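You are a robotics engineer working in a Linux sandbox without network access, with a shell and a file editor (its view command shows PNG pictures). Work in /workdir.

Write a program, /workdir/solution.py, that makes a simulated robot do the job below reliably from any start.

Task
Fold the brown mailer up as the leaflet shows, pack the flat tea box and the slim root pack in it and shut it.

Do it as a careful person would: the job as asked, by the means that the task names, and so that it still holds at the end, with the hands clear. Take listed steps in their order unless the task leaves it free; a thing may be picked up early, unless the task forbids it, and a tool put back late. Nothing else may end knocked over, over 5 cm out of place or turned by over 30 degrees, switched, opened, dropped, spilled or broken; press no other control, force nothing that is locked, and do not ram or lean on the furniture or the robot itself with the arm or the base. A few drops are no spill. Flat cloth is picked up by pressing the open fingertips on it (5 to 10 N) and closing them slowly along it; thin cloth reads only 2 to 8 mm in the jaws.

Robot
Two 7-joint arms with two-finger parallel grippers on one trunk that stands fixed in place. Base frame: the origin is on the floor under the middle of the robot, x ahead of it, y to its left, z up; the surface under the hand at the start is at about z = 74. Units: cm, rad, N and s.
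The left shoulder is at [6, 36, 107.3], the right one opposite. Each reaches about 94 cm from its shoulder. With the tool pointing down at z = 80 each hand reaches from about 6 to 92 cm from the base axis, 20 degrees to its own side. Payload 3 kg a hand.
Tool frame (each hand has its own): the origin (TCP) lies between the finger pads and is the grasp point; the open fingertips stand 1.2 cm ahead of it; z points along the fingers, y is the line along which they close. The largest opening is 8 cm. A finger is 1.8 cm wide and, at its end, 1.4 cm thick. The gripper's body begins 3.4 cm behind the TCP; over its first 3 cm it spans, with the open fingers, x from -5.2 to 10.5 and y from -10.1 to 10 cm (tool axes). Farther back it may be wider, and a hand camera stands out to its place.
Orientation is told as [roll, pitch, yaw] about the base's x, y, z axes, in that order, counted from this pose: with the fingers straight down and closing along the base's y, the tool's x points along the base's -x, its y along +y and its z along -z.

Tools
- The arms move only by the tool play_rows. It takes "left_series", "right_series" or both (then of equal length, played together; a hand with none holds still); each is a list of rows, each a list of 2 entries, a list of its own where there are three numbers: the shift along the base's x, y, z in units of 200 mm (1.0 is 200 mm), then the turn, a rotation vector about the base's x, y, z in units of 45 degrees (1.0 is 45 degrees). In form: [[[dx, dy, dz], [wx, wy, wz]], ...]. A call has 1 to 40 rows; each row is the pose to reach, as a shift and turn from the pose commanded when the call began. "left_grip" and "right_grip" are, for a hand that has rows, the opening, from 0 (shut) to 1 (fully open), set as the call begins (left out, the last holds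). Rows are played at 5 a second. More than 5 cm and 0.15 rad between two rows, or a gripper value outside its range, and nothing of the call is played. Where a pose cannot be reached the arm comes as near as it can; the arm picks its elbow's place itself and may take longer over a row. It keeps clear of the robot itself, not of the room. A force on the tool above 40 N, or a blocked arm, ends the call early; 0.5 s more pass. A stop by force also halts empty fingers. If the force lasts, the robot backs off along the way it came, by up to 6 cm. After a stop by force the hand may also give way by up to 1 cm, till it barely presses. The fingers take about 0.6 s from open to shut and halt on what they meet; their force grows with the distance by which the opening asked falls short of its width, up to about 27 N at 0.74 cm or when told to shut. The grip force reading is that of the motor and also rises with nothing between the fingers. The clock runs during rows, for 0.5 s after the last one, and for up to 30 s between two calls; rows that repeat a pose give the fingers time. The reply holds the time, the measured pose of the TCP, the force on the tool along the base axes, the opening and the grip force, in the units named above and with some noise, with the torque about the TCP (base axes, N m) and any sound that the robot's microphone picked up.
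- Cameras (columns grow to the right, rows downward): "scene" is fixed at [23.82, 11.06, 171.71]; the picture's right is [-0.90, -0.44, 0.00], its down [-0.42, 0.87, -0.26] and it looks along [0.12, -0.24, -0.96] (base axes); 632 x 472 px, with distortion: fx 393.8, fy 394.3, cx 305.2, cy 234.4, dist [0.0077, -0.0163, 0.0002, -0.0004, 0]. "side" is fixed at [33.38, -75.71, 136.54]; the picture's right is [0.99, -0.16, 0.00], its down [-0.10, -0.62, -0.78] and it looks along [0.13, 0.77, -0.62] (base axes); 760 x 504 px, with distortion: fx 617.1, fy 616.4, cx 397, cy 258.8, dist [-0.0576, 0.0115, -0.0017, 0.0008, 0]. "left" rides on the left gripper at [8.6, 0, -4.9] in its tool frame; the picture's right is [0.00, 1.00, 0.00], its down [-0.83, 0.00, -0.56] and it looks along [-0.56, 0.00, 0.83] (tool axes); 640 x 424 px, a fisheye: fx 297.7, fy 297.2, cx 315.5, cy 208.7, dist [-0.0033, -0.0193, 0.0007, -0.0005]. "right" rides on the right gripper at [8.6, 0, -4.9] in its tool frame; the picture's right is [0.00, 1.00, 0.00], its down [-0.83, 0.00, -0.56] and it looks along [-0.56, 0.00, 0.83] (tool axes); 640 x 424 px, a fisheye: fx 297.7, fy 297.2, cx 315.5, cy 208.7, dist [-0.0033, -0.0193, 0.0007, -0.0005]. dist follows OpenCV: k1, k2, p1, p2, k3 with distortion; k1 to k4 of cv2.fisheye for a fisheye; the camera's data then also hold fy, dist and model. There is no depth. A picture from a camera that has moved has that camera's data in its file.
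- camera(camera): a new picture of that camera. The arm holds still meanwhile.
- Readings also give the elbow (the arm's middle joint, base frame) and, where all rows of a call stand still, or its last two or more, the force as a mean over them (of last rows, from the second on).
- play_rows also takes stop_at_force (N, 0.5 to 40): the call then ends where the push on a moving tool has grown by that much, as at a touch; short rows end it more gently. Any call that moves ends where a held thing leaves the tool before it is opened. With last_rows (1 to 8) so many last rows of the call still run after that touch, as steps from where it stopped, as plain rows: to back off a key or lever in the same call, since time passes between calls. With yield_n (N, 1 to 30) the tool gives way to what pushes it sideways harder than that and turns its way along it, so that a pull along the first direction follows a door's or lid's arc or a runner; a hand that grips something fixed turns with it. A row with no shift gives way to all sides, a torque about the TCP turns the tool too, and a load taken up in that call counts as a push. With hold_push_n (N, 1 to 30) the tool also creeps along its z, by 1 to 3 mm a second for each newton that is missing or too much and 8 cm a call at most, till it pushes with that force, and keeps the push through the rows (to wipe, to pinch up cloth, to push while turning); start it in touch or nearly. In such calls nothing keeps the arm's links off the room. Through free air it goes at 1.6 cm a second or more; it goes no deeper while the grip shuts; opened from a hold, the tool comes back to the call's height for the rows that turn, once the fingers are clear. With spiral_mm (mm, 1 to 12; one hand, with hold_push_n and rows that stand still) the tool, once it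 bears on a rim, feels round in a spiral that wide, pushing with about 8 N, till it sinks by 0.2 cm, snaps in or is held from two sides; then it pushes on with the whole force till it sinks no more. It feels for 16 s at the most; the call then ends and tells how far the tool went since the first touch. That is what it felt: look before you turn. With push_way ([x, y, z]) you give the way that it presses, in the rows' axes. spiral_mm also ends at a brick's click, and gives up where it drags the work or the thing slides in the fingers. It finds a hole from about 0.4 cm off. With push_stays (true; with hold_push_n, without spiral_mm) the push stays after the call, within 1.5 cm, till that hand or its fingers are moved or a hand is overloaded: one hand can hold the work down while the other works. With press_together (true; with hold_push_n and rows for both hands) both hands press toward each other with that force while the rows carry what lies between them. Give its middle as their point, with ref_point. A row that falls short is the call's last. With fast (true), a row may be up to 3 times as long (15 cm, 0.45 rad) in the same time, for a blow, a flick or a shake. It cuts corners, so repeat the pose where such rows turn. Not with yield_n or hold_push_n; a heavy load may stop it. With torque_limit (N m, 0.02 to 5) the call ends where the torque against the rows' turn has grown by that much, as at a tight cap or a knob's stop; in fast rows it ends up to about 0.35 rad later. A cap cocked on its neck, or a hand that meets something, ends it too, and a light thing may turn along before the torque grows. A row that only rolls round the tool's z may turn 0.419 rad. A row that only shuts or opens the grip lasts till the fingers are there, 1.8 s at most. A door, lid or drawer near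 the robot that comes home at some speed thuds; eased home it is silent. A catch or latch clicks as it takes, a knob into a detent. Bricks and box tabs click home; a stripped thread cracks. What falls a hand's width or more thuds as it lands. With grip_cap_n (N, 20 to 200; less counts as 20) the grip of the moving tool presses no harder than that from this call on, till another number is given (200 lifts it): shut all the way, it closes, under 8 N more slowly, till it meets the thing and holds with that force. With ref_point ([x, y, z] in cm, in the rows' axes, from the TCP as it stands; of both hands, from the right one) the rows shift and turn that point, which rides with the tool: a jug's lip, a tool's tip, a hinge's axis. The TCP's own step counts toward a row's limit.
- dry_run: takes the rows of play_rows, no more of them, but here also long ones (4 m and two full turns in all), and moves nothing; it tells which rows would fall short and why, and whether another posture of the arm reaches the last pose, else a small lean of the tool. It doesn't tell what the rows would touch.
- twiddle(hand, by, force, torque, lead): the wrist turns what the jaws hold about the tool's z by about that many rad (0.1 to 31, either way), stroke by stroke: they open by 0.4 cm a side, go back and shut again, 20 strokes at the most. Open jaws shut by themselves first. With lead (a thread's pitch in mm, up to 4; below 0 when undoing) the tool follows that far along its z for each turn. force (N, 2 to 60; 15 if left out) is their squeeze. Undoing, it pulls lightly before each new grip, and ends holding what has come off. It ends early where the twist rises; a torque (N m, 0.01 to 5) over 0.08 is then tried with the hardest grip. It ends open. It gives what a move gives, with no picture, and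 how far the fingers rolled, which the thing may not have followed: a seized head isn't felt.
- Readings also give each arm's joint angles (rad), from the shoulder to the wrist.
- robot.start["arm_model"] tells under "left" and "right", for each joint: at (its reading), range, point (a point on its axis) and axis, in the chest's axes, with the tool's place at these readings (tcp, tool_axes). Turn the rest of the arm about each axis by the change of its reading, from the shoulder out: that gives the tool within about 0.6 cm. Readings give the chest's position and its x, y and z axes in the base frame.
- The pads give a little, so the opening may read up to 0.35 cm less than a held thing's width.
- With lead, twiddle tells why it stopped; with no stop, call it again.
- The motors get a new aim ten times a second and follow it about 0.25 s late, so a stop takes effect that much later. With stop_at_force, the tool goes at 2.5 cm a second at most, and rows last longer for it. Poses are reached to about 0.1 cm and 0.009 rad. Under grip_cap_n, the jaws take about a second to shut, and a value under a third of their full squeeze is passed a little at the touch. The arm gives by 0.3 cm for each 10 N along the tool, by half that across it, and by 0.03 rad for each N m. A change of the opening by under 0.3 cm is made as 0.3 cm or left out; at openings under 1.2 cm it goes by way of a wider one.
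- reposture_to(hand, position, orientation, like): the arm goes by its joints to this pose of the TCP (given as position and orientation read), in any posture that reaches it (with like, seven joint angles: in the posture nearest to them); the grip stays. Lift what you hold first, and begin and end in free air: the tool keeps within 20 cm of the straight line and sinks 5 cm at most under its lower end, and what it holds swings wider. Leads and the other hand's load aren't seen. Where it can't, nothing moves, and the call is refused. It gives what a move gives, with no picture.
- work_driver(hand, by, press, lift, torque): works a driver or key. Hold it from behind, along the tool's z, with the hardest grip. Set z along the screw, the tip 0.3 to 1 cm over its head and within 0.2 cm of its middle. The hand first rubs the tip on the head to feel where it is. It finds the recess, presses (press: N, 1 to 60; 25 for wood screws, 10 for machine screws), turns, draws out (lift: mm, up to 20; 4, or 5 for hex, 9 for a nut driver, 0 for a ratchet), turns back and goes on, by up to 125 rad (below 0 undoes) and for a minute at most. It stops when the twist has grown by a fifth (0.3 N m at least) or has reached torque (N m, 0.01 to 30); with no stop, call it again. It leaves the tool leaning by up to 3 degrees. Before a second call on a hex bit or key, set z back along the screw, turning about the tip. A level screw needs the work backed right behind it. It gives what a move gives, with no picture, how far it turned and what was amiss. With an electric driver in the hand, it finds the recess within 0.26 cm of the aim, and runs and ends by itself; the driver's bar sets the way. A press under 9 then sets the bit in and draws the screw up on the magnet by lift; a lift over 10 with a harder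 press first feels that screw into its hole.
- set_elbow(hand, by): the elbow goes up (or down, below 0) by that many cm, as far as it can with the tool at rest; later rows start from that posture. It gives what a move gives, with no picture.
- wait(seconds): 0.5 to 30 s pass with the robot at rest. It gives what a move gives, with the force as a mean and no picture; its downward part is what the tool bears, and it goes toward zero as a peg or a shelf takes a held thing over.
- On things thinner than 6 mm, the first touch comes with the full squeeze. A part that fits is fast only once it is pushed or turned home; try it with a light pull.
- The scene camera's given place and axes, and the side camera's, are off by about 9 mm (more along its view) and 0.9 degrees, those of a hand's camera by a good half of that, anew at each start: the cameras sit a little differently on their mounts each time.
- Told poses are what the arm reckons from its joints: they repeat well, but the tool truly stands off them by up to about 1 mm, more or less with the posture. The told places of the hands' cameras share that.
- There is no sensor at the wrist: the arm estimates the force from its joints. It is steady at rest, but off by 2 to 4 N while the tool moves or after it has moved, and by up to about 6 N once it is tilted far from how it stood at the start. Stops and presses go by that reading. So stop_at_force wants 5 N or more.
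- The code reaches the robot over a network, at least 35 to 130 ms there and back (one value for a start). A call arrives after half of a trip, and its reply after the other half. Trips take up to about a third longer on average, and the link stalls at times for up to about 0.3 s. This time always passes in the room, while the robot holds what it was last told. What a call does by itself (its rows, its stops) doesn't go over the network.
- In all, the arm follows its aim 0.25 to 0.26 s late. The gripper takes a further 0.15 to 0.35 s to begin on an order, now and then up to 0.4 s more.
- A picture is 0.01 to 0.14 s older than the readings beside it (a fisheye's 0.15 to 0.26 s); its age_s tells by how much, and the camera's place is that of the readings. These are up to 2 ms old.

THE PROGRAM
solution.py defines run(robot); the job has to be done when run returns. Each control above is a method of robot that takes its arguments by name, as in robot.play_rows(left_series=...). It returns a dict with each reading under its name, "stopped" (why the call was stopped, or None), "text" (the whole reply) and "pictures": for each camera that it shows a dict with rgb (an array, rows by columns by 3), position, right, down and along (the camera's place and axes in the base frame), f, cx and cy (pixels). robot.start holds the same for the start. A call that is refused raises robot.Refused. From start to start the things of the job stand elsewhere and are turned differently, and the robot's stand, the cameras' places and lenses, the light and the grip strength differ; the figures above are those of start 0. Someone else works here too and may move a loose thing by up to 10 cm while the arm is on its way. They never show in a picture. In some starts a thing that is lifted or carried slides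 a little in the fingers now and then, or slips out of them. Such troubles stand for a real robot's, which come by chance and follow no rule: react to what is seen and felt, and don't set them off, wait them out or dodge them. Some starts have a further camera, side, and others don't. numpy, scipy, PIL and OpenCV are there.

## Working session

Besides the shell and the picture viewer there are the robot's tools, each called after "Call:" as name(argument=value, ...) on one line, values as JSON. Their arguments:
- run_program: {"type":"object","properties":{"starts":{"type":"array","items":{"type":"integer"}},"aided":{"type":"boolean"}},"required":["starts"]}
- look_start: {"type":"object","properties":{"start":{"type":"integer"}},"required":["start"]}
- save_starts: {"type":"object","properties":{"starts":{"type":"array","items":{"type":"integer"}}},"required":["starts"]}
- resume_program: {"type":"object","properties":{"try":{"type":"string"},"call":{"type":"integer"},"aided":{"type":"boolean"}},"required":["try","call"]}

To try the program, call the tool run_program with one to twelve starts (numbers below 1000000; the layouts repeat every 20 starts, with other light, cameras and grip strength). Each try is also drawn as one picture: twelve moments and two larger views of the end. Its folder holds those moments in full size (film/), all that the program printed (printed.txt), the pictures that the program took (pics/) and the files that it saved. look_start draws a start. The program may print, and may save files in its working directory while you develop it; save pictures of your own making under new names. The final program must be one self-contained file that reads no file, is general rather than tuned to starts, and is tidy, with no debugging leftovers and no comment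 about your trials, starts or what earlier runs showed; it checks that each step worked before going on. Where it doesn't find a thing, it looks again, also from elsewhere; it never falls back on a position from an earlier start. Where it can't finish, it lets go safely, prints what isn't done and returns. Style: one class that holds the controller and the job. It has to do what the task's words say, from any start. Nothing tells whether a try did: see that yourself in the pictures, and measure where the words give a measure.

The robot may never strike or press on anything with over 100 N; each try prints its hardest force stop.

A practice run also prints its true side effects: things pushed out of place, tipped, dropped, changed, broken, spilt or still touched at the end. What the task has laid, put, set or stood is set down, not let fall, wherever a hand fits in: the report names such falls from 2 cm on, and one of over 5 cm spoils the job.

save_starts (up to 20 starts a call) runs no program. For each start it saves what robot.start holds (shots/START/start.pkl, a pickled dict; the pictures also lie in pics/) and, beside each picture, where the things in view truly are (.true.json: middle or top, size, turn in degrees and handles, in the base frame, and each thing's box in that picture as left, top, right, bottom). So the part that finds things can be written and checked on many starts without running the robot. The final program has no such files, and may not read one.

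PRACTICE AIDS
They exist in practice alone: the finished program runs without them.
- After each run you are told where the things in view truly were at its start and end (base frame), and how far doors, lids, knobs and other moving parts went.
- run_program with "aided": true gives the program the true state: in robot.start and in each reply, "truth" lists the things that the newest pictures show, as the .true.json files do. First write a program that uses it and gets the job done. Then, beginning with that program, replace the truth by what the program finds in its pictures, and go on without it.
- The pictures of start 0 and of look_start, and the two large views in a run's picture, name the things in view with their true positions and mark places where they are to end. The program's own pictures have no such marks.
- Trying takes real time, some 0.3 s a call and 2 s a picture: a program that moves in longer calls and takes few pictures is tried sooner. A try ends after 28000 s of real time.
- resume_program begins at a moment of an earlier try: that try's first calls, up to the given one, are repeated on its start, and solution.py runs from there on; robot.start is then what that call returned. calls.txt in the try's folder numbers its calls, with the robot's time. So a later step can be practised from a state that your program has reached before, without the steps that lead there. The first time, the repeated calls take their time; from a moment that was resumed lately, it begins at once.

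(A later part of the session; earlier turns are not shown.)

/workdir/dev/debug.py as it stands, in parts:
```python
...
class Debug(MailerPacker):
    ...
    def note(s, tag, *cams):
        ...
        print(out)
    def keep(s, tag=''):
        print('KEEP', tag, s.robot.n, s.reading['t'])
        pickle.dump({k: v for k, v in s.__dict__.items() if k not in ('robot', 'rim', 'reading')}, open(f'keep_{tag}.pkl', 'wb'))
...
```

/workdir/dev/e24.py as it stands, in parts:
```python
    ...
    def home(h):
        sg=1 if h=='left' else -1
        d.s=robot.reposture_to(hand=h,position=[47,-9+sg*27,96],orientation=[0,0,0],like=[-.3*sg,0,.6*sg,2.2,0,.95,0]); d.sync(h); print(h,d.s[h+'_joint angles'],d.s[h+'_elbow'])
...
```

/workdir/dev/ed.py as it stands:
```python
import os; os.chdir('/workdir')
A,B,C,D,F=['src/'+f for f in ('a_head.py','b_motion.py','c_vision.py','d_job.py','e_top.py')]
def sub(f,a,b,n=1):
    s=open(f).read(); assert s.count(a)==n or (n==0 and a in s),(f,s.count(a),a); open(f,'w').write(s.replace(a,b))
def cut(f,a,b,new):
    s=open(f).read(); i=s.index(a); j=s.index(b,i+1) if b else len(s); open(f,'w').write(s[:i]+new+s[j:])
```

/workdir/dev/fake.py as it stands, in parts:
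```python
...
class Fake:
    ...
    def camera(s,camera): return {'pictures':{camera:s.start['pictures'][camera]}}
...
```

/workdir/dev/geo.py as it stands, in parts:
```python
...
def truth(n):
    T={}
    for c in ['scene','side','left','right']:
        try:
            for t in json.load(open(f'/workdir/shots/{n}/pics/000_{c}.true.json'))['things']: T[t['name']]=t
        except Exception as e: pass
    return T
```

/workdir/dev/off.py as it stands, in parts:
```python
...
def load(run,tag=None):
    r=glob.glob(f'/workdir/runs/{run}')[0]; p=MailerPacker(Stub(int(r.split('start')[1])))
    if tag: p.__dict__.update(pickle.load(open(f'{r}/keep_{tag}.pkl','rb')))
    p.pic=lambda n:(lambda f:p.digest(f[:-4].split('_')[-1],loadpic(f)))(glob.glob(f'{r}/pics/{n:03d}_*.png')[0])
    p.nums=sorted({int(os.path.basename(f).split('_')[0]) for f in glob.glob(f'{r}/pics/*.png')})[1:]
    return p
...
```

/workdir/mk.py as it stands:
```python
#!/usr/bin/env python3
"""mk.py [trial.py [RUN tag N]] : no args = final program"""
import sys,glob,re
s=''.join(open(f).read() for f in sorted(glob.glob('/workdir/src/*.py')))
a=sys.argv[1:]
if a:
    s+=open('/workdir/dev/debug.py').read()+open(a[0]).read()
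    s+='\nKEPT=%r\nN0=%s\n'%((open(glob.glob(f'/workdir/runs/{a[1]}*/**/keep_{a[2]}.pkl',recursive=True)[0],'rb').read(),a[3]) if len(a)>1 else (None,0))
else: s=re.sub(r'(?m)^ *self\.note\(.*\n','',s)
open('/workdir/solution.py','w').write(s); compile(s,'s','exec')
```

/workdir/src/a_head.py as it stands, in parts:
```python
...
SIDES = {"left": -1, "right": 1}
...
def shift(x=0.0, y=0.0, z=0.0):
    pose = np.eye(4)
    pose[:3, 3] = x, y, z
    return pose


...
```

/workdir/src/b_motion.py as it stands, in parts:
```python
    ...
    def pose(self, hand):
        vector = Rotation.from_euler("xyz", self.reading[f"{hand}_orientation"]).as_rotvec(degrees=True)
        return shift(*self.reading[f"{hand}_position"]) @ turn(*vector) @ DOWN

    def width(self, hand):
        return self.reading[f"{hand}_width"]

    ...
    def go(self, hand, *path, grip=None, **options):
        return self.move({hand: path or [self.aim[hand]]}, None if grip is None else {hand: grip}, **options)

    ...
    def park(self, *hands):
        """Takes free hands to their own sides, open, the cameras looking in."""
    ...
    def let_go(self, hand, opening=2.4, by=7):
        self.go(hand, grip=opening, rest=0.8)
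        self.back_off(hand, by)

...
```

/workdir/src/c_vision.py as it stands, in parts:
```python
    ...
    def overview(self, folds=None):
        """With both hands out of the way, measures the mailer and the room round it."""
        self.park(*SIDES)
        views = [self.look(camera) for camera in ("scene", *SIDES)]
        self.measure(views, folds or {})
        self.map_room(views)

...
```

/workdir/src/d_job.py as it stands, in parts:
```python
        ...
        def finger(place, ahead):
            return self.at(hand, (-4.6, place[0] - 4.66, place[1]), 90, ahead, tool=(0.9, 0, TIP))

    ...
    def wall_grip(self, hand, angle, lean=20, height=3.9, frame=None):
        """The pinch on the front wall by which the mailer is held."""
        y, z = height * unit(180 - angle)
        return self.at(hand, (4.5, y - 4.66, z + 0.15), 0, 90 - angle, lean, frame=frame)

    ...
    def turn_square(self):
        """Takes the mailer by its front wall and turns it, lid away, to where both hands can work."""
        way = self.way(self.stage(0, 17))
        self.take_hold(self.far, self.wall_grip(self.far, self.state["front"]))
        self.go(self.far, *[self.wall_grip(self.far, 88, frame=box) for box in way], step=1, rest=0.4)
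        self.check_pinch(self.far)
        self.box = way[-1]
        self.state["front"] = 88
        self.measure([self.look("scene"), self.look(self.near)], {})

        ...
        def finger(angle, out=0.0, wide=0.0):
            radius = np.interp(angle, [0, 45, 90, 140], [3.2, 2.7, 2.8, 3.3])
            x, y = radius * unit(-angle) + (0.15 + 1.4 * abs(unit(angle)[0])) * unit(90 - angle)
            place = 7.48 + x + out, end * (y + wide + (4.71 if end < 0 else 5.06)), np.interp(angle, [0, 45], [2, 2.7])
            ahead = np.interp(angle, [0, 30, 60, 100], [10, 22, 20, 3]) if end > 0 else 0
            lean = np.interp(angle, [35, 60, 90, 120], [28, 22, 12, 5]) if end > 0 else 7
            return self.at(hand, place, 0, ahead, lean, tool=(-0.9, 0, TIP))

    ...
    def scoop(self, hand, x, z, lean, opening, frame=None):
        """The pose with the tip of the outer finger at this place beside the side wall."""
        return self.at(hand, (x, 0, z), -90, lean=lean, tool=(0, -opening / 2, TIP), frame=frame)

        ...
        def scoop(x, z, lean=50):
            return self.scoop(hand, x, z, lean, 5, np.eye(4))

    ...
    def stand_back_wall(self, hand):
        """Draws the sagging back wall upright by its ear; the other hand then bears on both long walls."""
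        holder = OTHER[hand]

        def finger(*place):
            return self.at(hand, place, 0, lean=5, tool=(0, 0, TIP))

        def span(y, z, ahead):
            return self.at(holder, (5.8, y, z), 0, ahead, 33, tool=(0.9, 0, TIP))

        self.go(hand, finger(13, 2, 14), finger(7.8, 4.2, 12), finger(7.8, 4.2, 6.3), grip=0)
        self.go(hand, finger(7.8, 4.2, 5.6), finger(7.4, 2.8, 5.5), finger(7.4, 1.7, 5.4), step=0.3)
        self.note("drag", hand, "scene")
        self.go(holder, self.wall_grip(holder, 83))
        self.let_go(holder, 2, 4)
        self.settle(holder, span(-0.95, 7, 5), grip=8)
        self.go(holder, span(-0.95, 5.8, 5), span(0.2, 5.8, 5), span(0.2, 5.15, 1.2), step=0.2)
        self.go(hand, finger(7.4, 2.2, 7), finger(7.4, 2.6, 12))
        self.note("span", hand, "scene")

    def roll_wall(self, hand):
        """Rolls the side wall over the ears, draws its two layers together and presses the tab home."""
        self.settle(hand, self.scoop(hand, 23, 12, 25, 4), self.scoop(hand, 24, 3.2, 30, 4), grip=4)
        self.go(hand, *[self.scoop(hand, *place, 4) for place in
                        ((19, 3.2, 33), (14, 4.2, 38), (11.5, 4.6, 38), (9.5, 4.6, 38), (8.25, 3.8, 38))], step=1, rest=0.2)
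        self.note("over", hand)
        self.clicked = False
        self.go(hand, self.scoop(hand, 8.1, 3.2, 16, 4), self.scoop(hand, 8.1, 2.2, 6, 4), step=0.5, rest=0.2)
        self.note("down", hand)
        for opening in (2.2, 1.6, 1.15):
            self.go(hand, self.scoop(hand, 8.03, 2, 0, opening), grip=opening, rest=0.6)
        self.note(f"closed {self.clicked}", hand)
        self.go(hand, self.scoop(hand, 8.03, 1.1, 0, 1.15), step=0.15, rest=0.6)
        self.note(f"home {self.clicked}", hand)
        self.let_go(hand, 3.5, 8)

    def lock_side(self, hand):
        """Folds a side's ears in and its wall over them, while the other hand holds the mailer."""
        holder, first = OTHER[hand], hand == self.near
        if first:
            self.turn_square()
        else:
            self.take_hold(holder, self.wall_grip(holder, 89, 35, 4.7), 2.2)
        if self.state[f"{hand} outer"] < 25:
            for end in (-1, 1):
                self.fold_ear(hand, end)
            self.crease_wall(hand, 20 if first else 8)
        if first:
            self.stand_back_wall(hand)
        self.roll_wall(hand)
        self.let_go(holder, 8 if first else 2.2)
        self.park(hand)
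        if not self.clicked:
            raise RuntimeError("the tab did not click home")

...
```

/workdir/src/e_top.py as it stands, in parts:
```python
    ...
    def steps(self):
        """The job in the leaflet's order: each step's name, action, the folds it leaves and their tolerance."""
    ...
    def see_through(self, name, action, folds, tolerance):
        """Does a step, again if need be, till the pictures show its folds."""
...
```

```bash
cd /workdir && python3 - <<'E'
import pickle,numpy as np
np.set_printoptions(precision=2,suppress=True,linewidth=200)
for r in ('054_start18','055_start18'):
  for o in pickle.load(open(f'runs/{r}/log.pkl','rb')):
    if abs(o['right_position'][2]-101)<.3 and abs(o['left_position'][2]-101)<.3 or o['n']>160: print(o['n'],np.array(o['left_joint angles']),np.array(o['right_joint angles']))
E
ls runs/055*/pics | grep png | tr '\n' ' '
```

```text
1 [ 0.1  -0.34 -0.2   2.6  -0.08  0.87 -1.44] [ 0.24 -0.35 -0.33  2.59 -0.14  0.89 -1.38]
2 [-1.85  1.15  1.93  2.5  -1.04  1.43 -0.71] [ 0.24 -0.35 -0.33  2.59 -0.14  0.89 -1.38]
3 [-1.85  1.14  1.93  2.5  -1.04  1.43 -0.72] [-1.85  1.14  1.93  2.5  -1.04  1.43 -0.71]
4 [-1.85  1.14  1.93  2.5  -1.04  1.43 -0.71] [-1.85  1.14  1.93  2.5  -1.04  1.43 -0.71]
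15 [-1.8   1.28  1.92  2.49 -1.12  1.54 -0.66] [-1.85  1.14  1.93  2.5  -1.04  1.43 -0.71]
16 [-1.8   1.27  1.92  2.49 -1.12  1.53 -0.66] [-1.85  1.14  1.93  2.5  -1.04  1.43 -0.71]
23 [-1.8   1.27  1.92  2.49 -1.12  1.53 -0.66] [-1.8   1.27  1.92  2.48 -1.11  1.53 -0.66]
24 [-1.8   1.27  1.92  2.49 -1.12  1.53 -0.66] [-1.8   1.27  1.92  2.49 -1.11  1.53 -0.65]
25 [-1.79  1.27  1.92  2.48 -1.11  1.54 -0.66] [-1.8   1.27  1.92  2.48 -1.11  1.54 -0.66]
33 [-1.72  1.44  1.93  2.47 -1.2   1.69 -0.61] [-1.73  1.44  1.93  2.48 -1.2   1.68 -0.62]
34 [-1.85  1.14  1.93  2.5  -1.04  1.43 -0.71] [-1.73  1.44  1.93  2.48 -1.2   1.68 -0.61]
35 [-1.85  1.15  1.93  2.5  -1.04  1.43 -0.71] [-1.85  1.15  1.93  2.5  -1.04  1.43 -0.71]
36 [-1.85  1.15  1.93  2.5  -1.04  1.43 -0.71] [-1.85  1.15  1.93  2.5  -1.04  1.44 -0.7 ]
55 [-1.87  1.09  1.93  2.5  -1.01  1.38 -0.73] [-1.89  1.05  1.93  2.5  -0.97  1.35 -0.75]
56 [-1.87  1.09  1.93  2.5  -1.01  1.38 -0.73] [-1.89  1.05  1.94  2.51 -0.98  1.35 -0.75]
89 [-1.84  1.14  1.93  2.5  -1.04  1.43 -0.71] [-1.85  1.15  1.93  2.5  -1.04  1.43 -0.71]
90 [-1.85  1.15  1.93  2.5  -1.04  1.43 -0.71] [-1.85  1.15  1.93  2.5  -1.04  1.43 -0.71]
151 [-0.11 -0.33  0.01  2.6   0.01  0.87 -1.5 ] [-1.85  1.14  1.93  2.5  -1.03  1.42 -0.71]
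158 [-1.85  1.14  1.93  2.5  -1.04  1.43 -0.7 ] [-1.83  1.18  1.92  2.49 -1.06  1.46 -0.7 ]
159 [-1.85  1.14  1.93  2.5  -1.04  1.43 -0.7 ] [-1.83  1.18  1.92  2.5  -1.06  1.46 -0.7 ]
163 [-1.85  1.14  1.93  2.5  -1.04  1.43 -0.7 ] [-1.59 -0.33  2.2   2.86 -0.88 -0.5  -0.01]
164 [-1.85  1.14  1.93  2.5  -1.04  1.43 -0.7 ] [-2.   -0.49  2.71  2.77 -0.53 -0.57 -0.28]
165 [-1.85  1.14  1.93  2.5  -1.04  1.43 -0.7 ] [-2.   -0.49  2.71  2.77 -0.53 -0.57 -0.28]
166 [-1.85  1.14  1.93  2.5  -1.04  1.43 -0.7 ] [-2.24 -0.51  2.75  2.54 -1.34 -0.47  0.39]
169 [-0.78  1.06  1.27  2.39 -1.38  0.92 -0.12] [-2.24 -0.51  2.75  2.54 -1.34 -0.47  0.39]
170 [-0.77  1.04  1.26  2.44 -1.41  0.89 -0.06] [-2.25 -0.51  2.76  2.52 -1.4  -0.47  0.43]
173 [-0.77  1.04  1.26  2.44 -1.41  0.89 -0.06] [-2.09 -0.5   2.67  2.65 -1.03 -0.52  0.11]
174 [-0.77  1.04  1.26  2.44 -1.41  0.89 -0.06] [-2.07 -0.5   2.65  2.65 -0.99 -0.51  0.1 ]
175 [-0.77  1.04  1.26  2.44 -1.41  0.89 -0.06] [-2.12 -0.34  2.64  2.7  -1.17 -0.42  0.2 ]
176 [-0.77  1.04  1.26  2.44 -1.41  0.89 -0.06] [-2.46 -0.42  2.85  2.62 -1.23 -0.57  0.13]
177 [-0.77  1.03  1.26  2.44 -1.41  0.89 -0.06] [-2.46 -0.42  2.85  2.61 -1.23 -0.57  0.13]
179 [-0.77  1.03  1.27  2.44 -1.4   0.89 -0.06] [-2.46 -0.42  2.85  2.61 -1.23 -0.57  0.13]
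180 [-0.93  0.98  1.5   2.5  -1.22  0.98 -0.14] [-2.46 -0.42  2.85  2.61 -1.23 -0.57  0.13]
181 [-0.93  0.98  1.5   2.5  -1.22  0.98 -0.14] [-2.46 -0.42  2.85  2.61 -1.23 -0.57  0.13]
182 [-0.93  0.98  1.5   2.5  -1.22  0.98 -0.14] [-2.35 -0.2   2.62  2.62 -1.7  -0.56  0.52]
183 [-1.23  1.01  1.69  2.57 -1.13  1.09 -0.28] [-2.64 -0.1   2.85  2.48 -2.24 -0.57  1.04]
120_right.png 127_scene.png 128_left.png 131_left.png 134_left.png 138_left.png 140_left.png 143_left.png 148_left.png 150_left.png 155_left.png 156_scene.png 159_left.png 160_scene.png 167_left.png 168_scene.png 171_left.png 173_left.png 177_left.png 180_left.png 189_scene.png 194_scene.png 195_left.png 196_right.png 201_scene.png 202_left.png 205_left.png 206_scene.png 212_scene.png 218_scene.png 
```

```bash
cd /workdir
python3 - <<'E'
exec(open('/workdir/dev/ed.py').read())
cut(D,'        for opening in (2.2, 1.6, 1.15)','    def lock_side','''
    def latch_wall(self, hand):
        """Bears on the rolled wall with the palm and draws its two layers together till the tab is home."""
        for opening, z in ((2.2, 2), (2.2, 1), (1.5, 1), (0.8, 1), (0.8, 0.7)):
            self.go(hand, self.scoop(hand, 8, z, 0, max(opening, 1)), grip=opening, step=0.3, rest=0.6)
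            self.note(f"{opening} {z} {self.width(hand)} {self.pose(hand)[2, 3]}", hand)
        self.let_go(hand, 4, 8)

''')
sub(D,'Rolls the side wall over the ears, draws its two layers together and presses the tab home.','Rolls the side wall over the ears with the open fingers and comes down astride it.')
sub(D,'        self.roll_wall(hand)\n','        self.roll_wall(hand)\n        self.latch_wall(hand)\n')
sub(D,'self.wall_grip(self.far, self.state["front"]))','self.wall_grip(self.far, 85), 3)')
sub(D,'span(-0.95, 7, 5), grip=8)','span(-0.8, 7, 5), grip=8)')
sub(D,'span(-0.95, 5.8, 5)','span(-0.8, 5.8, 5)')
sub('dev/debug.py','    def keep(s','''    def true_box(s):
        s.robot.camera(camera='scene'); s.robot.camera(camera='left'); m=s.robot.truth['brown mailer']; s.state.update(x=m['centre'][0],y=m['centre'][1],yaw=m['yaw'])
    def rest_of_job(s):
        for i,st in enumerate(s.steps()):
            if i==getattr(s,'done',0)-1 and getattr(s,'redo',0): s.overview(st[2]); s.redo=0; s.keep(str(i))
            if i<getattr(s,'done',0): continue
            if not s.see_through(*st): print('FAILED',st[0]); return
            s.done=i+1; s.keep(str(i))
        print('ALL DONE')
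    def keep(s''')
E
cat > dev/t2.py <<'E'
def trial(d): d.rest_of_job()
E
cat > dev/t3.py <<'E'
def trial(d):
    d.true_box(); d.aim={h:d.pose(h) for h in SIDES}; d.aim['right']=shift(z=-.4)@d.aim['right']
    d.latch_wall('left'); d.let_go('right',8); d.park('left'); print(d.clicked)
    if d.clicked: d.done=4; d.redo=1; d.rest_of_job()
E
./mk.py dev/t3.py 054_start18 2 141; sed -n 45,50p runs/055*/calls.txt; head -2 runs/055*/calls.txt
```

```text
45 84.3 s play_rows
46 86.6 s play_rows
47 90.0 s play_rows
48 90.1 s camera
49 97.6 s play_rows
50 97.7 s camera
1 2.8 s play_rows
2 7.5 s reposture_to
```

Call:
resume_program(try="055_start18", call=140, aided=true)

```text
start 18: the program ran to its end; ended at 335 s after 21 calls; force stops 0; side effects: none; picture: runs/056_start18/film.png
truly, at the start (base frame, cm): brown mailer middle [42.0, 3.2, 74.1], turned -107.0 degrees; flat tea box middle [43.3, -25.8, 74.8], turned 24.0 degrees; brown mailer inside top [42.4, 3.1, 74.3], turned -107.0 degrees; slim root pack middle [32.5, 27.4, 74.8], turned 57.0 degrees; brown mailer right lid wing middle [53.5, -9.6, 74.1], turned to 0.0 degrees (shut 90.0, open 0.0); brown mailer right back ear middle [46.2, -8.0, 74.1], turned to 0.0 degrees (shut 90.0, open 0.0); brown mailer right inner wall middle [36.9, -13.0, 74.1], turned to -0.0 degrees (shut 90.0, open 0.0); brown mailer right wall top middle [37.9, -10.0, 74.1], turned to -0.0 degrees (shut 90.0, open 0.0); brown mailer right outer wall middle [38.8, -7.0, 74.1], turned to -0.0 degrees (shut 90.0, open 0.0); muslin middle [48.7, -40.4, 75.8], its own corners [[57.9, -41.8, 74.5], [53.9, -35.1, 74.1], [40.8, -33.8, 74.1], [45.4, -50.1, 74.1]], 23% lying open; brown mailer lid middle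 [56.2, -1.2, 74.1], turned to -0.0 degrees (shut 90.0, open 0.0); brown mailer back wall middle [49.2, 1.0, 74.1], turned to -0.0 degrees (shut 90.0, open 0.0); brown mailer left inner wall middle [47.1, 19.4, 74.1], turned to -0.0 degrees (shut 90.0, open 0.0); brown mailer tuck flap middle [62.8, -3.3, 74.1], turned to -0.0 degrees (shut 90.0, open 0.0); brown mailer right front ear middle [32.2, -3.6, 74.1], turned to -0.0 degrees (shut 90.0, open 0.0); brown mailer left wall top middle [46.2, 16.5, 74.1], turned to -0.0 degrees (shut 90.0, open 0.0)
truly, at the end (base frame, cm): brown mailer middle [37.1, -0.8, 74.1], turned -92.0 degrees; flat tea box middle [36.9, -30.0, 74.8], turned 64.0 degrees; brown mailer inside top [37.5, -0.8, 74.3], turned -92.0 degrees; slim root pack middle [32.5, 27.4, 74.8], turned 57.0 degrees; brown mailer right back ear middle [42.3, -10.5, 76.7], turned to -0.8 degrees (shut 90.0, open 0.0); brown mailer right lid wing middle [47.7, -9.9, 79.4], turned to -0.0 degrees (shut 90.0, open 0.0); brown mailer right front ear middle [31.5, -10.1, 76.8], turned to -0.6 degrees (shut 90.0, open 0.0); brown mailer right outer wall middle [36.7, -11.5, 74.2], turned to 0.7 degrees (shut 90.0, open 0.0); brown mailer right wall top middle [36.6, -14.7, 74.2], turned to 1.2 degrees (shut 90.0, open 0.0); brown mailer back wall middle [42.6, -1.0, 76.9], turned to 72.3 degrees (shut 90.0, open 0.0); brown mailer lid middle [48.0, -1.2, 79.4], turned to -74.6 degrees (shut 90.0, open 0.0); brown mailer right inner wall middle [36.5, -17.8, 74.4], turned to 1.2 degrees (shut 90.0, open 0.0); brown mailer front wall middle [31.8, -0.7, 76.9], turned to 76.3 degrees (shut 90.0, open 0.0); brown mailer tuck flap middle [53.3, -1.3, 81.5], turned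 to 71.0 degrees (shut 90.0, open 0.0); brown mailer left inner wall middle [37.4, 8.0, 80.5], turned to 60.8 degrees (shut 90.0, open 0.0); brown mailer left back ear middle [40.9, 6.9, 77.3], turned to 81.3 degrees (shut 90.0, open 0.0)
truly, parts that move: brown mailer right lid wing turns from 90 (shut) to 0 (open) degrees: 0 at the start, 0 to 0 on the way, -0 at the end; brown mailer right back ear turns from 90 (shut) to 0 (open) degrees: 0 at the start, -1.1 to 0 on the way, -0.8 at the end; brown mailer right inner wall turns from 90 (shut) to 0 (open) degrees: -0 at the start, -0 to 3.1 on the way, 1.2 at the end; brown mailer right wall top turns from 90 (shut) to 0 (open) degrees: -0 at the start, -0 to 3.7 on the way, 1.2 at the end; brown mailer right outer wall turns from 90 (shut) to 0 (open) degrees: -0 at the start, -0 to 2.9 on the way, 0.7 at the end; brown mailer lid turns from 90 (shut) to 0 (open) degrees: -0 at the start, -91.6 to -0 on the way, -74.6 at the end; brown mailer back wall turns from 90 (shut) to 0 (open) degrees: -0 at the start, -0 to 93.2 on the way, 72.3 at the end; brown mailer left inner wall turns from 90 (shut) to 0 (open) degrees: -0 at the start, -0 to 105.3 on the way, 60.8 at the end
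  >> 145 310.9 ['stopped in row 4 (left hand): the held thing left the tool; the commanded pose is now the measured one']
147 2.2 2 2.08 77.26 e(0.10,-0.10,0.0) f86 b78 Lfe89 Lbe90 Lo90 Lp71 Li94
149 2.2 1 2.12 76.72 e(0.10,-0.10,0.0) Lbe92 Lp76 Li90 Fl(-4,-0,17)
151 1.5 1 1.68 76.73 e(0.20,-0.10,0.0) Lbe89 Li95 Fl(1,-0,17)
153 0.8 1 1.5 76.75 e(0.10,-0.10,0.0) Lp73 Li99 Fl(4,-0,13)
155 0.8 0.7 1.25 76.78 e(0.10,-0.10,0.0) Lp71 Li105 Fl(-2,-3,27)
False
```

```bash
cd /workdir
python3 - <<'E'
exec(open('/workdir/dev/ed.py').read())
sub(D,'''span(0.2, 5.15, 1.2), step=0.2)
''','''span(0.2, 5.15, 1.2), step=0.2)
        self.go(holder, rest=0.4, hold_push_n=16, push_way=[0, 0, -1], push_stays=True)
''')
E
cat > dev/t3.py <<'E'
def trial(d):
    d.true_box(); d.aim={h:d.pose(h) for h in SIDES}
    d.go('right', rest=0.4, hold_push_n=16, push_way=[0, 0, -1], push_stays=True); d.note('push','left')
    d.latch_wall('left'); d.let_go('right',8); d.park('left'); print(d.clicked)
    if d.clicked: d.done=4; d.redo=1; d.rest_of_job()
E
./mk.py dev/t3.py 054_start18 2 140
```

```text
(no output)
```

Call:
resume_program(try="055_start18", call=140, aided=true)

```text
start 18: the program ran to its end; ended at 318 s after 12 calls; force stops 1, the hardest at 65 N; side effects: parcel front is still touched; parcel lid is still touched; parcel left side is still touched; parcel left inner is still touched; parcel left roll is still touched; picture: runs/057_start18/film.png
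truly, at the start (base frame, cm): brown mailer middle [42.0, 3.2, 74.1], turned -107.0 degrees; flat tea box middle [43.3, -25.8, 74.8], turned 24.0 degrees; brown mailer inside top [42.4, 3.1, 74.3], turned -107.0 degrees; slim root pack middle [32.5, 27.4, 74.8], turned 57.0 degrees; brown mailer right lid wing middle [53.5, -9.6, 74.1], turned to 0.0 degrees (shut 90.0, open 0.0); brown mailer right back ear middle [46.2, -8.0, 74.1], turned to 0.0 degrees (shut 90.0, open 0.0); brown mailer right inner wall middle [36.9, -13.0, 74.1], turned to -0.0 degrees (shut 90.0, open 0.0); brown mailer right wall top middle [37.9, -10.0, 74.1], turned to -0.0 degrees (shut 90.0, open 0.0); brown mailer right outer wall middle [38.8, -7.0, 74.1], turned to -0.0 degrees (shut 90.0, open 0.0); muslin middle [48.7, -40.4, 75.8], its own corners [[57.9, -41.8, 74.5], [53.9, -35.1, 74.1], [40.8, -33.8, 74.1], [45.4, -50.1, 74.1]], 23% lying open; brown mailer lid middle [56.2, -1.2, 74.1], turned to -0.0 degrees (shut 90.0, open 0.0); brown mailer back wall middle [49.2, 1.0, 74.1], turned to -0.0 degrees (shut 90.0, open 0.0); brown mailer left inner wall middle [47.1, 19.4, 74.1], turned to -0.0 degrees (shut 90.0, open 0.0); brown mailer tuck flap middle [62.8, -3.3, 74.1], turned to -0.0 degrees (shut 90.0, open 0.0); brown mailer right front ear middle [32.2, -3.6, 74.1], turned to -0.0 degrees (shut 90.0, open 0.0); brown mailer left wall top middle [46.2, 16.5, 74.1], turned to -0.0 degrees (shut 90.0, open 0.0)
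truly, at the end (base frame, cm): brown mailer middle [39.1, -0.5, 74.2], turned -91.0 degrees; flat tea box middle [36.9, -30.0, 74.8], turned 64.0 degrees; brown mailer inside top [39.5, -0.5, 74.3], turned -91.0 degrees; slim root pack middle [32.5, 27.4, 74.8], turned 57.0 degrees; brown mailer left outer wall middle [39.3, 7.3, 77.0], turned to 89.9 degrees (shut 90.0, open 0.0); brown mailer left inner wall middle [39.3, 6.7, 77.3], turned to 110.4 degrees (shut 90.0, open 0.0); brown mailer left back ear middle [41.8, 6.9, 76.8], turned to 89.4 degrees (shut 90.0, open 0.0); brown mailer left front ear middle [36.7, 7.0, 76.8], turned to 89.4 degrees (shut 90.0, open 0.0); brown mailer left wall top middle [39.3, 7.0, 80.0], turned to 69.6 degrees (shut 90.0, open 0.0); brown mailer right back ear middle [43.6, -10.1, 76.8], turned to -1.0 degrees (shut 90.0, open 0.0); brown mailer right front ear middle [34.4, -9.9, 76.8], turned to -0.8 degrees (shut 90.0, open 0.0); brown mailer back wall middle [43.7, -0.6, 77.0], turned to 91.5 degrees (shut 90.0, open 0.0); brown mailer front wall middle [34.6, -0.5, 77.0], turned to 91.5 degrees (shut 90.0, open 0.0); brown mailer right outer wall middle [39.0, -11.2, 74.2], turned to 0.9 degrees (shut 90.0, open 0.0); brown mailer right lid wing middle [48.0, -9.4, 80.2], turned to 0.0 degrees (shut 90.0, open 0.0); brown mailer left lid wing middle [48.2, 8.1, 80.2], turned to 0.1 degrees (shut 90.0, open 0.0)
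truly, parts that move: brown mailer right lid wing turns from 90 (shut) to 0 (open) degrees: 0 at the start, 0 to 0 on the way, 0 at the end; brown mailer right back ear turns from 90 (shut) to 0 (open) degrees: 0 at the start, -1 to 0 on the way, -1 at the end; brown mailer right inner wall turns from 90 (shut) to 0 (open) degrees: -0 at the start, -0 to -0 on the way, -0 at the end; brown mailer right wall top turns from 90 (shut) to 0 (open) degrees: -0 at the start, -0 to -0 on the way, -0 at the end; brown mailer right outer wall turns from 90 (shut) to 0 (open) degrees: -0 at the start, -0 to 1.1 on the way, 0.9 at the end; brown mailer lid turns from 90 (shut) to 0 (open) degrees: -0 at the start, -0 to -0 on the way, -0 at the end; brown mailer back wall turns from 90 (shut) to 0 (open) degrees: -0 at the start, -0 to 91.5 on the way, 91.5 at the end; brown mailer left inner wall turns from 90 (shut) to 0 (open) degrees: -0 at the start, -0 to 110.4 on the way, 110.4 at the end
145 push e(-0.00,0.00,0.0) f92 b92 Lfe89 Lbe89 Lo89 Lp71 Li70 Fr(1,-2,17)
147 2.2 2 2.08 77.31 e(-0.00,0.00,0.0) Li94 Fr(1,-2,17)
149 2.2 1 2.1 76.78 e(-0.00,0.00,0.0) Fl(-3,1,17) Fr(1,-1,16)
151 1.5 1 1.32 76.78 e(-0.00,0.00,0.0) Li104 Fl(-6,-2,16) Fr(1,-1,16)
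  >> 152 318.2 ['stopped in row 4 (left hand): the force on the tool passed its limit at 65 N (the readings are from after the stop); the commanded pose is now the mea']
EXC ['latch_wall:735', 'go:180', 'move:175'] RuntimeError: an arm was held up
```

```bash
cd /workdir
python3 - <<'E'
exec(open('/workdir/dev/ed.py').read())
sub(D,'finger(7.4, 1.7, 5.4), step=0.3)','finger(7.4, 1.7, 5.4), finger(7.4, 2.25, 5.5), step=0.3)')
sub(D,'span(-0.8, 5.8, 5), span(0.2, 5.8, 5), span(0.2, 5.15, 1.2)','span(-0.8, 5.8, 5), span(0, 5.8, 5), span(0, 5.15, 1.2)')
sub(D,'finger(7.4, 2.2, 7)','finger(7.4, 2.4, 7)')
E
cat > dev/t3.py <<'E'
def trial(d):
    d.true_box(); d.aim={h:d.pose(h) for h in SIDES}
    d.stand_back_wall('left'); d.roll_wall('left')
    d.latch_wall('left'); d.let_go('right',8); d.park('left'); print(d.clicked)
    if d.clicked: d.done=4; d.redo=1; d.rest_of_job()
E
./mk.py dev/t3.py 054_start18 2 124
```

```text
(no output)
```

Call:
resume_program(try="055_start18", call=124, aided=true)

```text
start 18: the program ran to its end; ended at 337 s after 38 calls; force stops 0; side effects: none; picture: runs/058_start18/film.png
truly, at the start (base frame, cm): brown mailer middle [42.0, 3.2, 74.1], turned -107.0 degrees; flat tea box middle [43.3, -25.8, 74.8], turned 24.0 degrees; brown mailer inside top [42.4, 3.1, 74.3], turned -107.0 degrees; slim root pack middle [32.5, 27.4, 74.8], turned 57.0 degrees; brown mailer right lid wing middle [53.5, -9.6, 74.1], turned to 0.0 degrees (shut 90.0, open 0.0); brown mailer right back ear middle [46.2, -8.0, 74.1], turned to 0.0 degrees (shut 90.0, open 0.0); brown mailer right inner wall middle [36.9, -13.0, 74.1], turned to -0.0 degrees (shut 90.0, open 0.0); brown mailer right wall top middle [37.9, -10.0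, 74.1], turned to -0.0 degrees (shut 90.0, open 0.0); brown mailer right outer wall middle [38.8, -7.0, 74.1], turned to -0.0 degrees (shut 90.0, open 0.0); muslin middle [48.7, -40.4, 75.8], its own corners [[57.9, -41.8, 74.5], [53.9, -35.1, 74.1], [40.8, -33.8, 74.1], [45.4, -50.1, 74.1]], 23% lying open; brown mailer lid middle [56.2, -1.2, 74.1], turned to -0.0 degrees (shut 90.0, open 0.0); brown mailer back wall middle [49.2, 1.0, 74.1], turned to -0.0 degrees (shut 90.0, open 0.0); brown mailer left inner wall middle [47.1, 19.4, 74.1], turned to -0.0 degrees (shut 90.0, open 0.0); brown mailer tuck flap middle [62.8, -3.3, 74.1], turned to -0.0 degrees (shut 90.0, open 0.0); brown mailer right front ear middle [32.2, -3.6, 74.1], turned to -0.0 degrees (shut 90.0, open 0.0); brown mailer left wall top middle [46.2, 16.5, 74.1], turned to -0.0 degrees (shut 90.0, open 0.0)
truly, at the end (base frame, cm): brown mailer middle [39.1, -0.8, 74.1], turned -91.0 degrees; flat tea box middle [36.9, -30.0, 74.8], turned 64.0 degrees; brown mailer inside top [39.5, -0.8, 74.3], turned -91.0 degrees; slim root pack middle [32.5, 27.4, 74.8], turned 57.0 degrees; brown mailer right front ear middle [33.7, -10.2, 76.8], turned to -0.8 degrees (shut 90.0, open 0.0); brown mailer right back ear middle [44.2, -10.4, 76.8], turned to -1.0 degrees (shut 90.0, open 0.0); brown mailer right outer wall middle [38.9, -11.5, 74.2], turned to 0.7 degrees (shut 90.0, open 0.0); brown mailer right lid wing middle [49.4, -9.8, 79.6], turned to 0.0 degrees (shut 90.0, open 0.0); brown mailer right wall top middle [38.8, -14.7, 74.2], turned to 1.2 degrees (shut 90.0, open 0.0); brown mailer front wall middle [33.9, -0.7, 76.9], turned to 79.4 degrees (shut 90.0, open 0.0); brown mailer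 back wall middle [44.4, -0.9, 76.9], turned to 76.1 degrees (shut 90.0, open 0.0); brown mailer right inner wall middle [38.7, -17.8, 74.4], turned to 1.2 degrees (shut 90.0, open 0.0); brown mailer lid middle [49.6, -1.0, 79.6], turned to -77.3 degrees (shut 90.0, open 0.0); brown mailer tuck flap middle [54.9, -1.1, 81.8], turned to 71.0 degrees (shut 90.0, open 0.0); brown mailer left inner wall middle [39.3, 7.8, 80.1], turned to 57.6 degrees (shut 90.0, open 0.0); brown mailer left front ear middle [36.1, 6.9, 77.2], turned to 86.1 degrees (shut 90.0, open 0.0)
truly, parts that move: brown mailer right lid wing turns from 90 (shut) to 0 (open) degrees: 0 at the start, 0 to 0 on the way, 0 at the end; brown mailer right back ear turns from 90 (shut) to 0 (open) degrees: 0 at the start, -1.1 to 0 on the way, -1 at the end; brown mailer right inner wall turns from 90 (shut) to 0 (open) degrees: -0 at the start, -0 to 3.1 on the way, 1.2 at the end; brown mailer right wall top turns from 90 (shut) to 0 (open) degrees: -0 at the start, -0 to 3.7 on the way, 1.2 at the end; brown mailer right outer wall turns from 90 (shut) to 0 (open) degrees: -0 at the start, -0 to 2.9 on the way, 0.7 at the end; brown mailer lid turns from 90 (shut) to 0 (open) degrees: -0 at the start, -78.3 to -0 on the way, -77.3 at the end; brown mailer back wall turns from 90 (shut) to 0 (open) degrees: -0 at the start, -0 to 87.6 on the way, 76.1 at the end; brown mailer left inner wall turns from 90 (shut) to 0 (open) degrees: -0 at the start, -0 to 101.6 on the way, 57.6 at the end
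131 drag e(0.00,0.00,0.0) f88 b88 Lfe86 Lbe90 Lo48 Li8
140 span e(0.10,0.00,0.0) b86 l-78 Lbe81 Fr(2,-1,15)
143 over e(0.10,0.00,0.0) Lfe90 Lbe90 Lo90 Lp68 Li18 Fr(2,-2,16)
145 down e(0.10,0.00,0.0) Lp98 Li40 Fr(2,-2,15)
  >> 146 313.6 ['stopped in row 6 (left hand): the held thing left the tool; the commanded pose is now the measured one']
147 2.2 2 2.25 77.33 e(0.10,0.00,0.0) f87 Lo89 Lp76 Li89 Fr(2,-3,15)
149 2.2 1 2.23 76.64 e(0.10,0.00,0.0) Lp85 Li82 Ro2 Fl(-3,0,13) Fr(2,-3,15)
151 1.5 1 1.93 76.66 e(0.10,0.00,0.0) Lp81 Li87 Fl(5,0,9) Fr(1,-3,14)
153 0.8 1 1.73 76.7 e(0.10,0.00,0.0) Lp78 Li92 Fl(5,-2,16) Fr(-0,-2,16)
155 0.8 0.7 1.6 76.73 e(0.10,0.00,0.0) Lp76 Li96 Fl(5,-3,20) Fr(-1,-2,16)
False
```

```bash
cd /workdir
python3 - <<'E'
exec(open('/workdir/dev/ed.py').read())
sub(D,'((2.2, 2), (2.2, 1), (1.5, 1), (0.8, 1), (0.8, 0.7))','((2.2, 2), (1.5, 2), (1.1, 2), (1.1, 1.3), (1.1, 1), (1.1, 0.7), (1.1, 1.6), (0.6, 1.6), (0.6, 1), (0.6, 0.6))')
sub(D,'''{self.pose(hand)[2, 3]}", hand)
''','''{self.pose(hand)[2, 3]}", hand)
            if self.clicked and z < 1.2:
                break
''')
E
cat > dev/t3.py <<'E'
def trial(d):
    d.true_box(); d.aim={h:d.pose(h) for h in SIDES}
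    d.latch_wall('left'); d.let_go('right',8); d.park('left'); print(d.clicked)
    if d.clicked: d.done=4; d.redo=1; d.rest_of_job()
E
./mk.py dev/t3.py 054_start18 2 145
```

```text
(no output)
```

Call:
resume_program(try="058_start18", call=145, aided=true)

```text
start 18: the program ran to its end; ended at 640 s after 212 calls; force stops 0; side effects: none; picture: runs/059_start18/film.png
truly, at the start (base frame, cm): brown mailer middle [42.0, 3.2, 74.1], turned -107.0 degrees; flat tea box middle [43.3, -25.8, 74.8], turned 24.0 degrees; brown mailer inside top [42.4, 3.1, 74.3], turned -107.0 degrees; slim root pack middle [32.5, 27.4, 74.8], turned 57.0 degrees; brown mailer right lid wing middle [53.5, -9.6, 74.1], turned to 0.0 degrees (shut 90.0, open 0.0); brown mailer right back ear middle [46.2, -8.0, 74.1], turned to 0.0 degrees (shut 90.0, open 0.0); brown mailer right inner wall middle [36.9, -13.0, 74.1], turned to -0.0 degrees (shut 90.0, open 0.0); brown mailer right wall top middle [37.9, -10.0, 74.1], turned to -0.0 degrees (shut 90.0, open 0.0); brown mailer right outer wall middle [38.8, -7.0, 74.1], turned to -0.0 degrees (shut 90.0, open 0.0); muslin middle [48.7, -40.4, 75.8], its own corners [[57.9, -41.8, 74.5], [53.9, -35.1, 74.1], [40.8, -33.8, 74.1], [45.4, -50.1, 74.1]], 23% lying open; brown mailer lid middle [56.2, -1.2, 74.1], turned to -0.0 degrees (shut 90.0, open 0.0); brown mailer back wall middle [49.2, 1.0, 74.1], turned to -0.0 degrees (shut 90.0, open 0.0); brown mailer left inner wall middle [47.1, 19.4, 74.1], turned to -0.0 degrees (shut 90.0, open 0.0); brown mailer tuck flap middle [62.8, -3.3, 74.1], turned to -0.0 degrees (shut 90.0, open 0.0); brown mailer right front ear middle [32.2, -3.6, 74.1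], turned to -0.0 degrees (shut 90.0, open 0.0); brown mailer left wall top middle [46.2, 16.5, 74.1], turned to -0.0 degrees (shut 90.0, open 0.0)
truly, at the end (base frame, cm): brown mailer middle [39.2, -0.7, 74.1], turned -92.0 degrees; flat tea box middle [36.9, -30.0, 74.8], turned 64.0 degrees; brown mailer inside top [39.6, -0.7, 74.3], turned -92.0 degrees; slim root pack middle [32.5, 27.4, 74.8], turned 57.0 degrees; muslin middle [48.7, -40.4, 75.8], its own corners [[57.9, -41.8, 74.5], [53.9, -35.1, 74.1], [40.8, -33.8, 74.1], [45.4, -50.1, 74.1]], 23% lying open; folded yellow t-shirt middle [44.6, 59.3, 76.9], turned -89.0 degrees; folded yellow t-shirt middle [46.3, 59.8, 74.9], turned -92.0 degrees; steel platter middle [52.4, -61.4, 75.2], turned -91.0 degrees; basket middle [34.9, -61.2, 76.5], turned -91.0 degrees; brown mailer right lid wing middle [48.0, -9.7, 80.8], turned to -0.9 degrees (shut 90.0, open 0.0); brown mailer left lid wing middle [48.5, 7.8, 80.9], turned to 0.1 degrees (shut 90.0, open 0.0); brown mailer right wall top middle [39.0, -8.2, 79.9], turned to 89.9 degrees (shut 90.0, open 0.0); brown mailer left wall top middle [39.4, 6.8, 79.9], turned to 88.3 degrees (shut 90.0, open 0.0); brown mailer right outer wall middle [39.0, -8.6, 77.0], turned to 89.5 degrees (shut 90.0, open 0.0); brown mailer right inner wall middle [39.0, -7.9, 77.1], turned to 89.4 degrees (shut 90.0, open 0.0); brown mailer left outer wall middle [39.4, 7.1, 77.0], turned to 89.5 degrees (shut 90.0, open 0.0)
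truly, parts that move: brown mailer right lid wing turns from 90 (shut) to 0 (open) degrees: 0 at the start, -0.9 to 0 on the way, -0.9 at the end; brown mailer right back ear turns from 90 (shut) to 0 (open) degrees: 0 at the start, -1 to 156.5 on the way, 89.4 at the end; brown mailer right inner wall turns from 90 (shut) to 0 (open) degrees: -0 at the start, -0.5 to 99.4 on the way, 89.4 at the end; brown mailer right wall top turns from 90 (shut) to 0 (open) degrees: -0 at the start, -3.8 to 99.2 on the way, 89.9 at the end; brown mailer right outer wall turns from 90 (shut) to 0 (open) degrees: -0 at the start, -0 to 90.5 on the way, 89.5 at the end; brown mailer lid turns from 90 (shut) to 0 (open) degrees: -0 at the start, -78.3 to -0 on the way, -76 at the end; brown mailer back wall turns from 90 (shut) to 0 (open) degrees: -0 at the start, -0 to 89.2 on the way, 89.2 at the end; brown mailer left inner wall turns from 90 (shut) to 0 (open) degrees: -0 at the start, -0 to 106.9 on the way, 91 at the end
 225 438.8
227 tea box 0.76 [33. 28.] 57 e(-0.02,-0.09,-0.5)
228 tea box 0.75 [33. 28.] 57 e(-0.02,-0.09,-0.5)
229 tea box 0.63 [ 36.75 -29.75] 63 e(-0.02,-0.09,-0.5)
233 tea box 0.76 [33.   28.25] 57 e(-0.02,-0.09,-0.5)
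237 tea box 0.78 [33. 28.] 57 e(-0.02,-0.09,-0.5)
241 tea box 0.52 [69.75  4.75] 90 e(-0.02,-0.09,-0.5)
245 tea box 0.58 [27.5  -8.25] 174 e(-0.02,-0.09,-0.5)
249 tea box 0.70 [ 36.75 -30.  ] 63 e(-0.02,-0.09,-0.5)
253 tea box 0.67 [ 57.25 -60.  ] 90 e(-0.02,-0.09,-0.5)
pack the tea box: the tea box is not to be seen
254 trouble e(-0.02,-0.09,-0.5)
258 measured 2 0.003 90 89 -76 72 e(-0.02,-0.08,-0.5)
260 tea box 0.76 [32.25 26.75] 57 e(-0.02,-0.08,-0.5)
261 tea box 0.75 [33. 28.] 57 e(-0.02,-0.08,-0.5)
262 tea box 0.63 [ 36.75 -29.75] 63 e(-0.02,-0.08,-0.5)
266 tea box 0.76 [33.   28.25] 57 e(-0.02,-0.08,-0.5)
270 tea box 0.78 [33. 28.] 57 e(-0.02,-0.08,-0.5)
274 tea box 0.52 [69.75  4.75] 90 e(-0.02,-0.08,-0.5)
278 tea box 0.56 [27.5  -8.25] 174 e(-0.02,-0.08,-0.5)
282 tea box 0.70 [ 36.75 -30.  ] 63 e(-0.02,-0.08,-0.5)
286 tea box 0.67 [ 57.25 -60.  ] 90 e(-0.02,-0.08,-0.5)
pack the tea box: the tea box is not to be seen
287 trouble e(-0.02,-0.08,-0.5)
291 measured 2 0.004 90 89 -76 72 e(-0.03,-0.09,-0.6)
293 tea box 0.77 [32.25 26.75] 57 e(-0.03,-0.09,-0.6)
294 tea box 0.75 [33. 28.] 57 e(-0.03,-0.09,-0.6)
295 tea box 0.62 [ 36.75 -29.75] 63 e(-0.03,-0.09,-0.6)
299 tea box 0.77 [33.   28.25] 57 e(-0.03,-0.09,-0.6)
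303 tea box 0.78 [33. 28.] 57 e(-0.03,-0.09,-0.6)
307 tea box 0.52 [69.75  4.75] 90 e(-0.03,-0.09,-0.6)
311 tea box 0.58 [27.5  -8.25] 174 e(-0.03,-0.09,-0.6)
315 tea box 0.70 [ 36.75 -30.  ] 63 e(-0.03,-0.09,-0.6)
319 tea box 0.68 [ 57.25 -60.  ] 90 e(-0.03,-0.09,-0.6)
pack the tea box: the tea box is not to be seen
320 trouble e(-0.03,-0.09,-0.6)
324 measured 2 0.004 90 89 -76 72 e(-0.02,-0.09,-0.6)
326 tea box 0.77 [33. 28.] 57 e(-0.02,-0.09,-0.6)
327 tea box 0.75 [33. 28.] 57 e(-0.02,-0.09,-0.6)
328 tea box 0.62 [ 36.5 -29.5] 60 e(-0.02,-0.09,-0.6)
332 tea box 0.76 [33.   28.25] 57 e(-0.02,-0.09,-0.6)
336 tea box 0.78 [33. 28.] 57 e(-0.02,-0.09,-0.6)
340 tea box 0.52 [72.25  7.25] 3 e(-0.02,-0.09,-0.6)
344 tea box 0.60 [27.75 -9.  ] 177 e(-0.02,-0.09,-0.6)
348 tea box 0.69 [ 36.75 -30.  ] 63 e(-0.02,-0.09,-0.6)
352 tea box 0.67 [ 57.25 -60.  ] 90 e(-0.02,-0.09,-0.6)
pack the tea box: the tea box is not to be seen
353 trouble e(-0.02,-0.09,-0.6)
357 measured 2 0.004 90 89 -76 72 e(-0.03,-0.09,-0.6)
FAILED pack the tea box
```

```bash
cd /workdir && sed -n '1,/KEEP 4/p' runs/059*/printed.txt | cut -c1-150; ls runs/059*/pics | grep png | sed -n 24,36p | tr '\n' ' '; python3 - <<'E'
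import json,glob
from PIL import Image
M=Image.new('RGB',(1400,560))
for n in range(20):
    t=json.load(open(f'/workdir/shots/{n}/pics/000_scene.true.json')); t=t if isinstance(t,list) else t['things']; im=Image.open(f'/workdir/shots/{n}/pics/000_scene.png')
    for k,nm in enumerate(('tea','root')):
        for x in t:
            if nm in x['name']:
                b=x['box']; c=((b[0]+b[2])//2,(b[1]+b[3])//2); M.paste(im.crop((c[0]-35,c[1]-35,c[0]+35,c[1]+35)).resize((140,140),Image.LANCZOS),(n%10*140,(n//10+2*k)*140))
M.save('/workdir/v/m.png')
E
```

```text
150 2.2 2 2.3 77.46 e(-0.00,0.00,0.0) f87 b86 Lfe90 Lbe90 Lo90 Lp98 Li60 Fl(1,-1,9) Fr(2,-3,15)
152 1.5 2 1.8 77.47 e(-0.00,0.00,0.0) Lp82 Li84 Fl(1,-2,8) Fr(2,-3,15)
  >> 153 317.8 ['stopped in row 4 (left hand): the held thing left the tool; the commanded pose is now the measured one']
154 1.1 2 0.95 77.43 e(-0.00,0.00,0.0) Lp78 Li101 Fr(2,-2,15)
  >> 155 320.0 ['heard: click']
156 1.1 1.3 1.15 76.7 e(-0.00,0.00,0.0) Lp80 Li99 Fr(2,-3,15)
158 1.1 1 1.2 76.6 e(-0.00,0.00,0.0) Lp88 Li91 Fl(-2,-1,12) Fr(2,-3,15)
True
170 measured 2 0.005 88 87 -76 72 90 90 87 80 91 e(-0.01,-0.10,0.3) b88 l-77
KEEP 3 170 341.5
176 ear e(-0.01,-0.10,-0.7) f89 Rfe153
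178 rest e(-0.01,0.00,-0.7) Rfe86
181 ear e(-0.11,0.10,0.3) Rbe156
183 rest e(-0.01,0.00,0.3) b90 Rbe89
186 tipped e(-0.41,-0.01,-0.7) tilt16
190 hem e(0.19,-0.09,0.3) tilt2 Ro15 Rp14 Ri24
192 up e(0.19,0.01,0.3) tilt3 b84 Rfe89 Ro90 Rp-4 Ri-0 Fl(-2,-2,13)
197 rest e(0.09,-0.10,-0.7) tilt2 b89 Rfe86 Ro48 Rp1 Ri7
200 over e(-0.11,-0.00,0.3) Rfe91 Rbe92 Ro90 Rp70 Ri16
202 down e(-0.01,-0.10,-0.7) tilt1 Rfe90 Rbe90 Rp99 Ri38
204 2.2 2 2.33 77.37 e(-0.01,-0.10,-0.7) Ri60
206 1.5 2 1.7 77.4 e(-0.01,-0.10,0.3) Rp78 Ri90
  >> 207 416.9 ['stopped in row 3 (right hand): the held thing left the tool; the commanded pose is now the measured one']
209 1.1 2 1.15 77.23 e(-0.11,-0.10,-0.7) Rp80 Ri99
  >> 210 419.7 ['heard: click']
211 1.1 1.3 1.15 76.66 e(-0.11,-0.10,-0.7) Rp83 Ri96
213 1.1 1 1.15 76.56 e(-0.11,-0.10,-0.7) Rp90 Ri89 Fr(1,-2,10)
225 measured 2 0.004 90 89 -76 71 90 90 88 82 90 e(-0.02,-0.09,-0.5)
KEEP 4 225 438.8
248_right.png 251_right.png 253_right.png 255_right.png 266_scene.png 267_left.png 268_right.png 270_scene.png 271_left.png 272_right.png 274_left.png 278_left.png 282_left.png Traceback (most recent call last):
  File "<stdin>", line 9, in <module>
KeyError: 'box'
```

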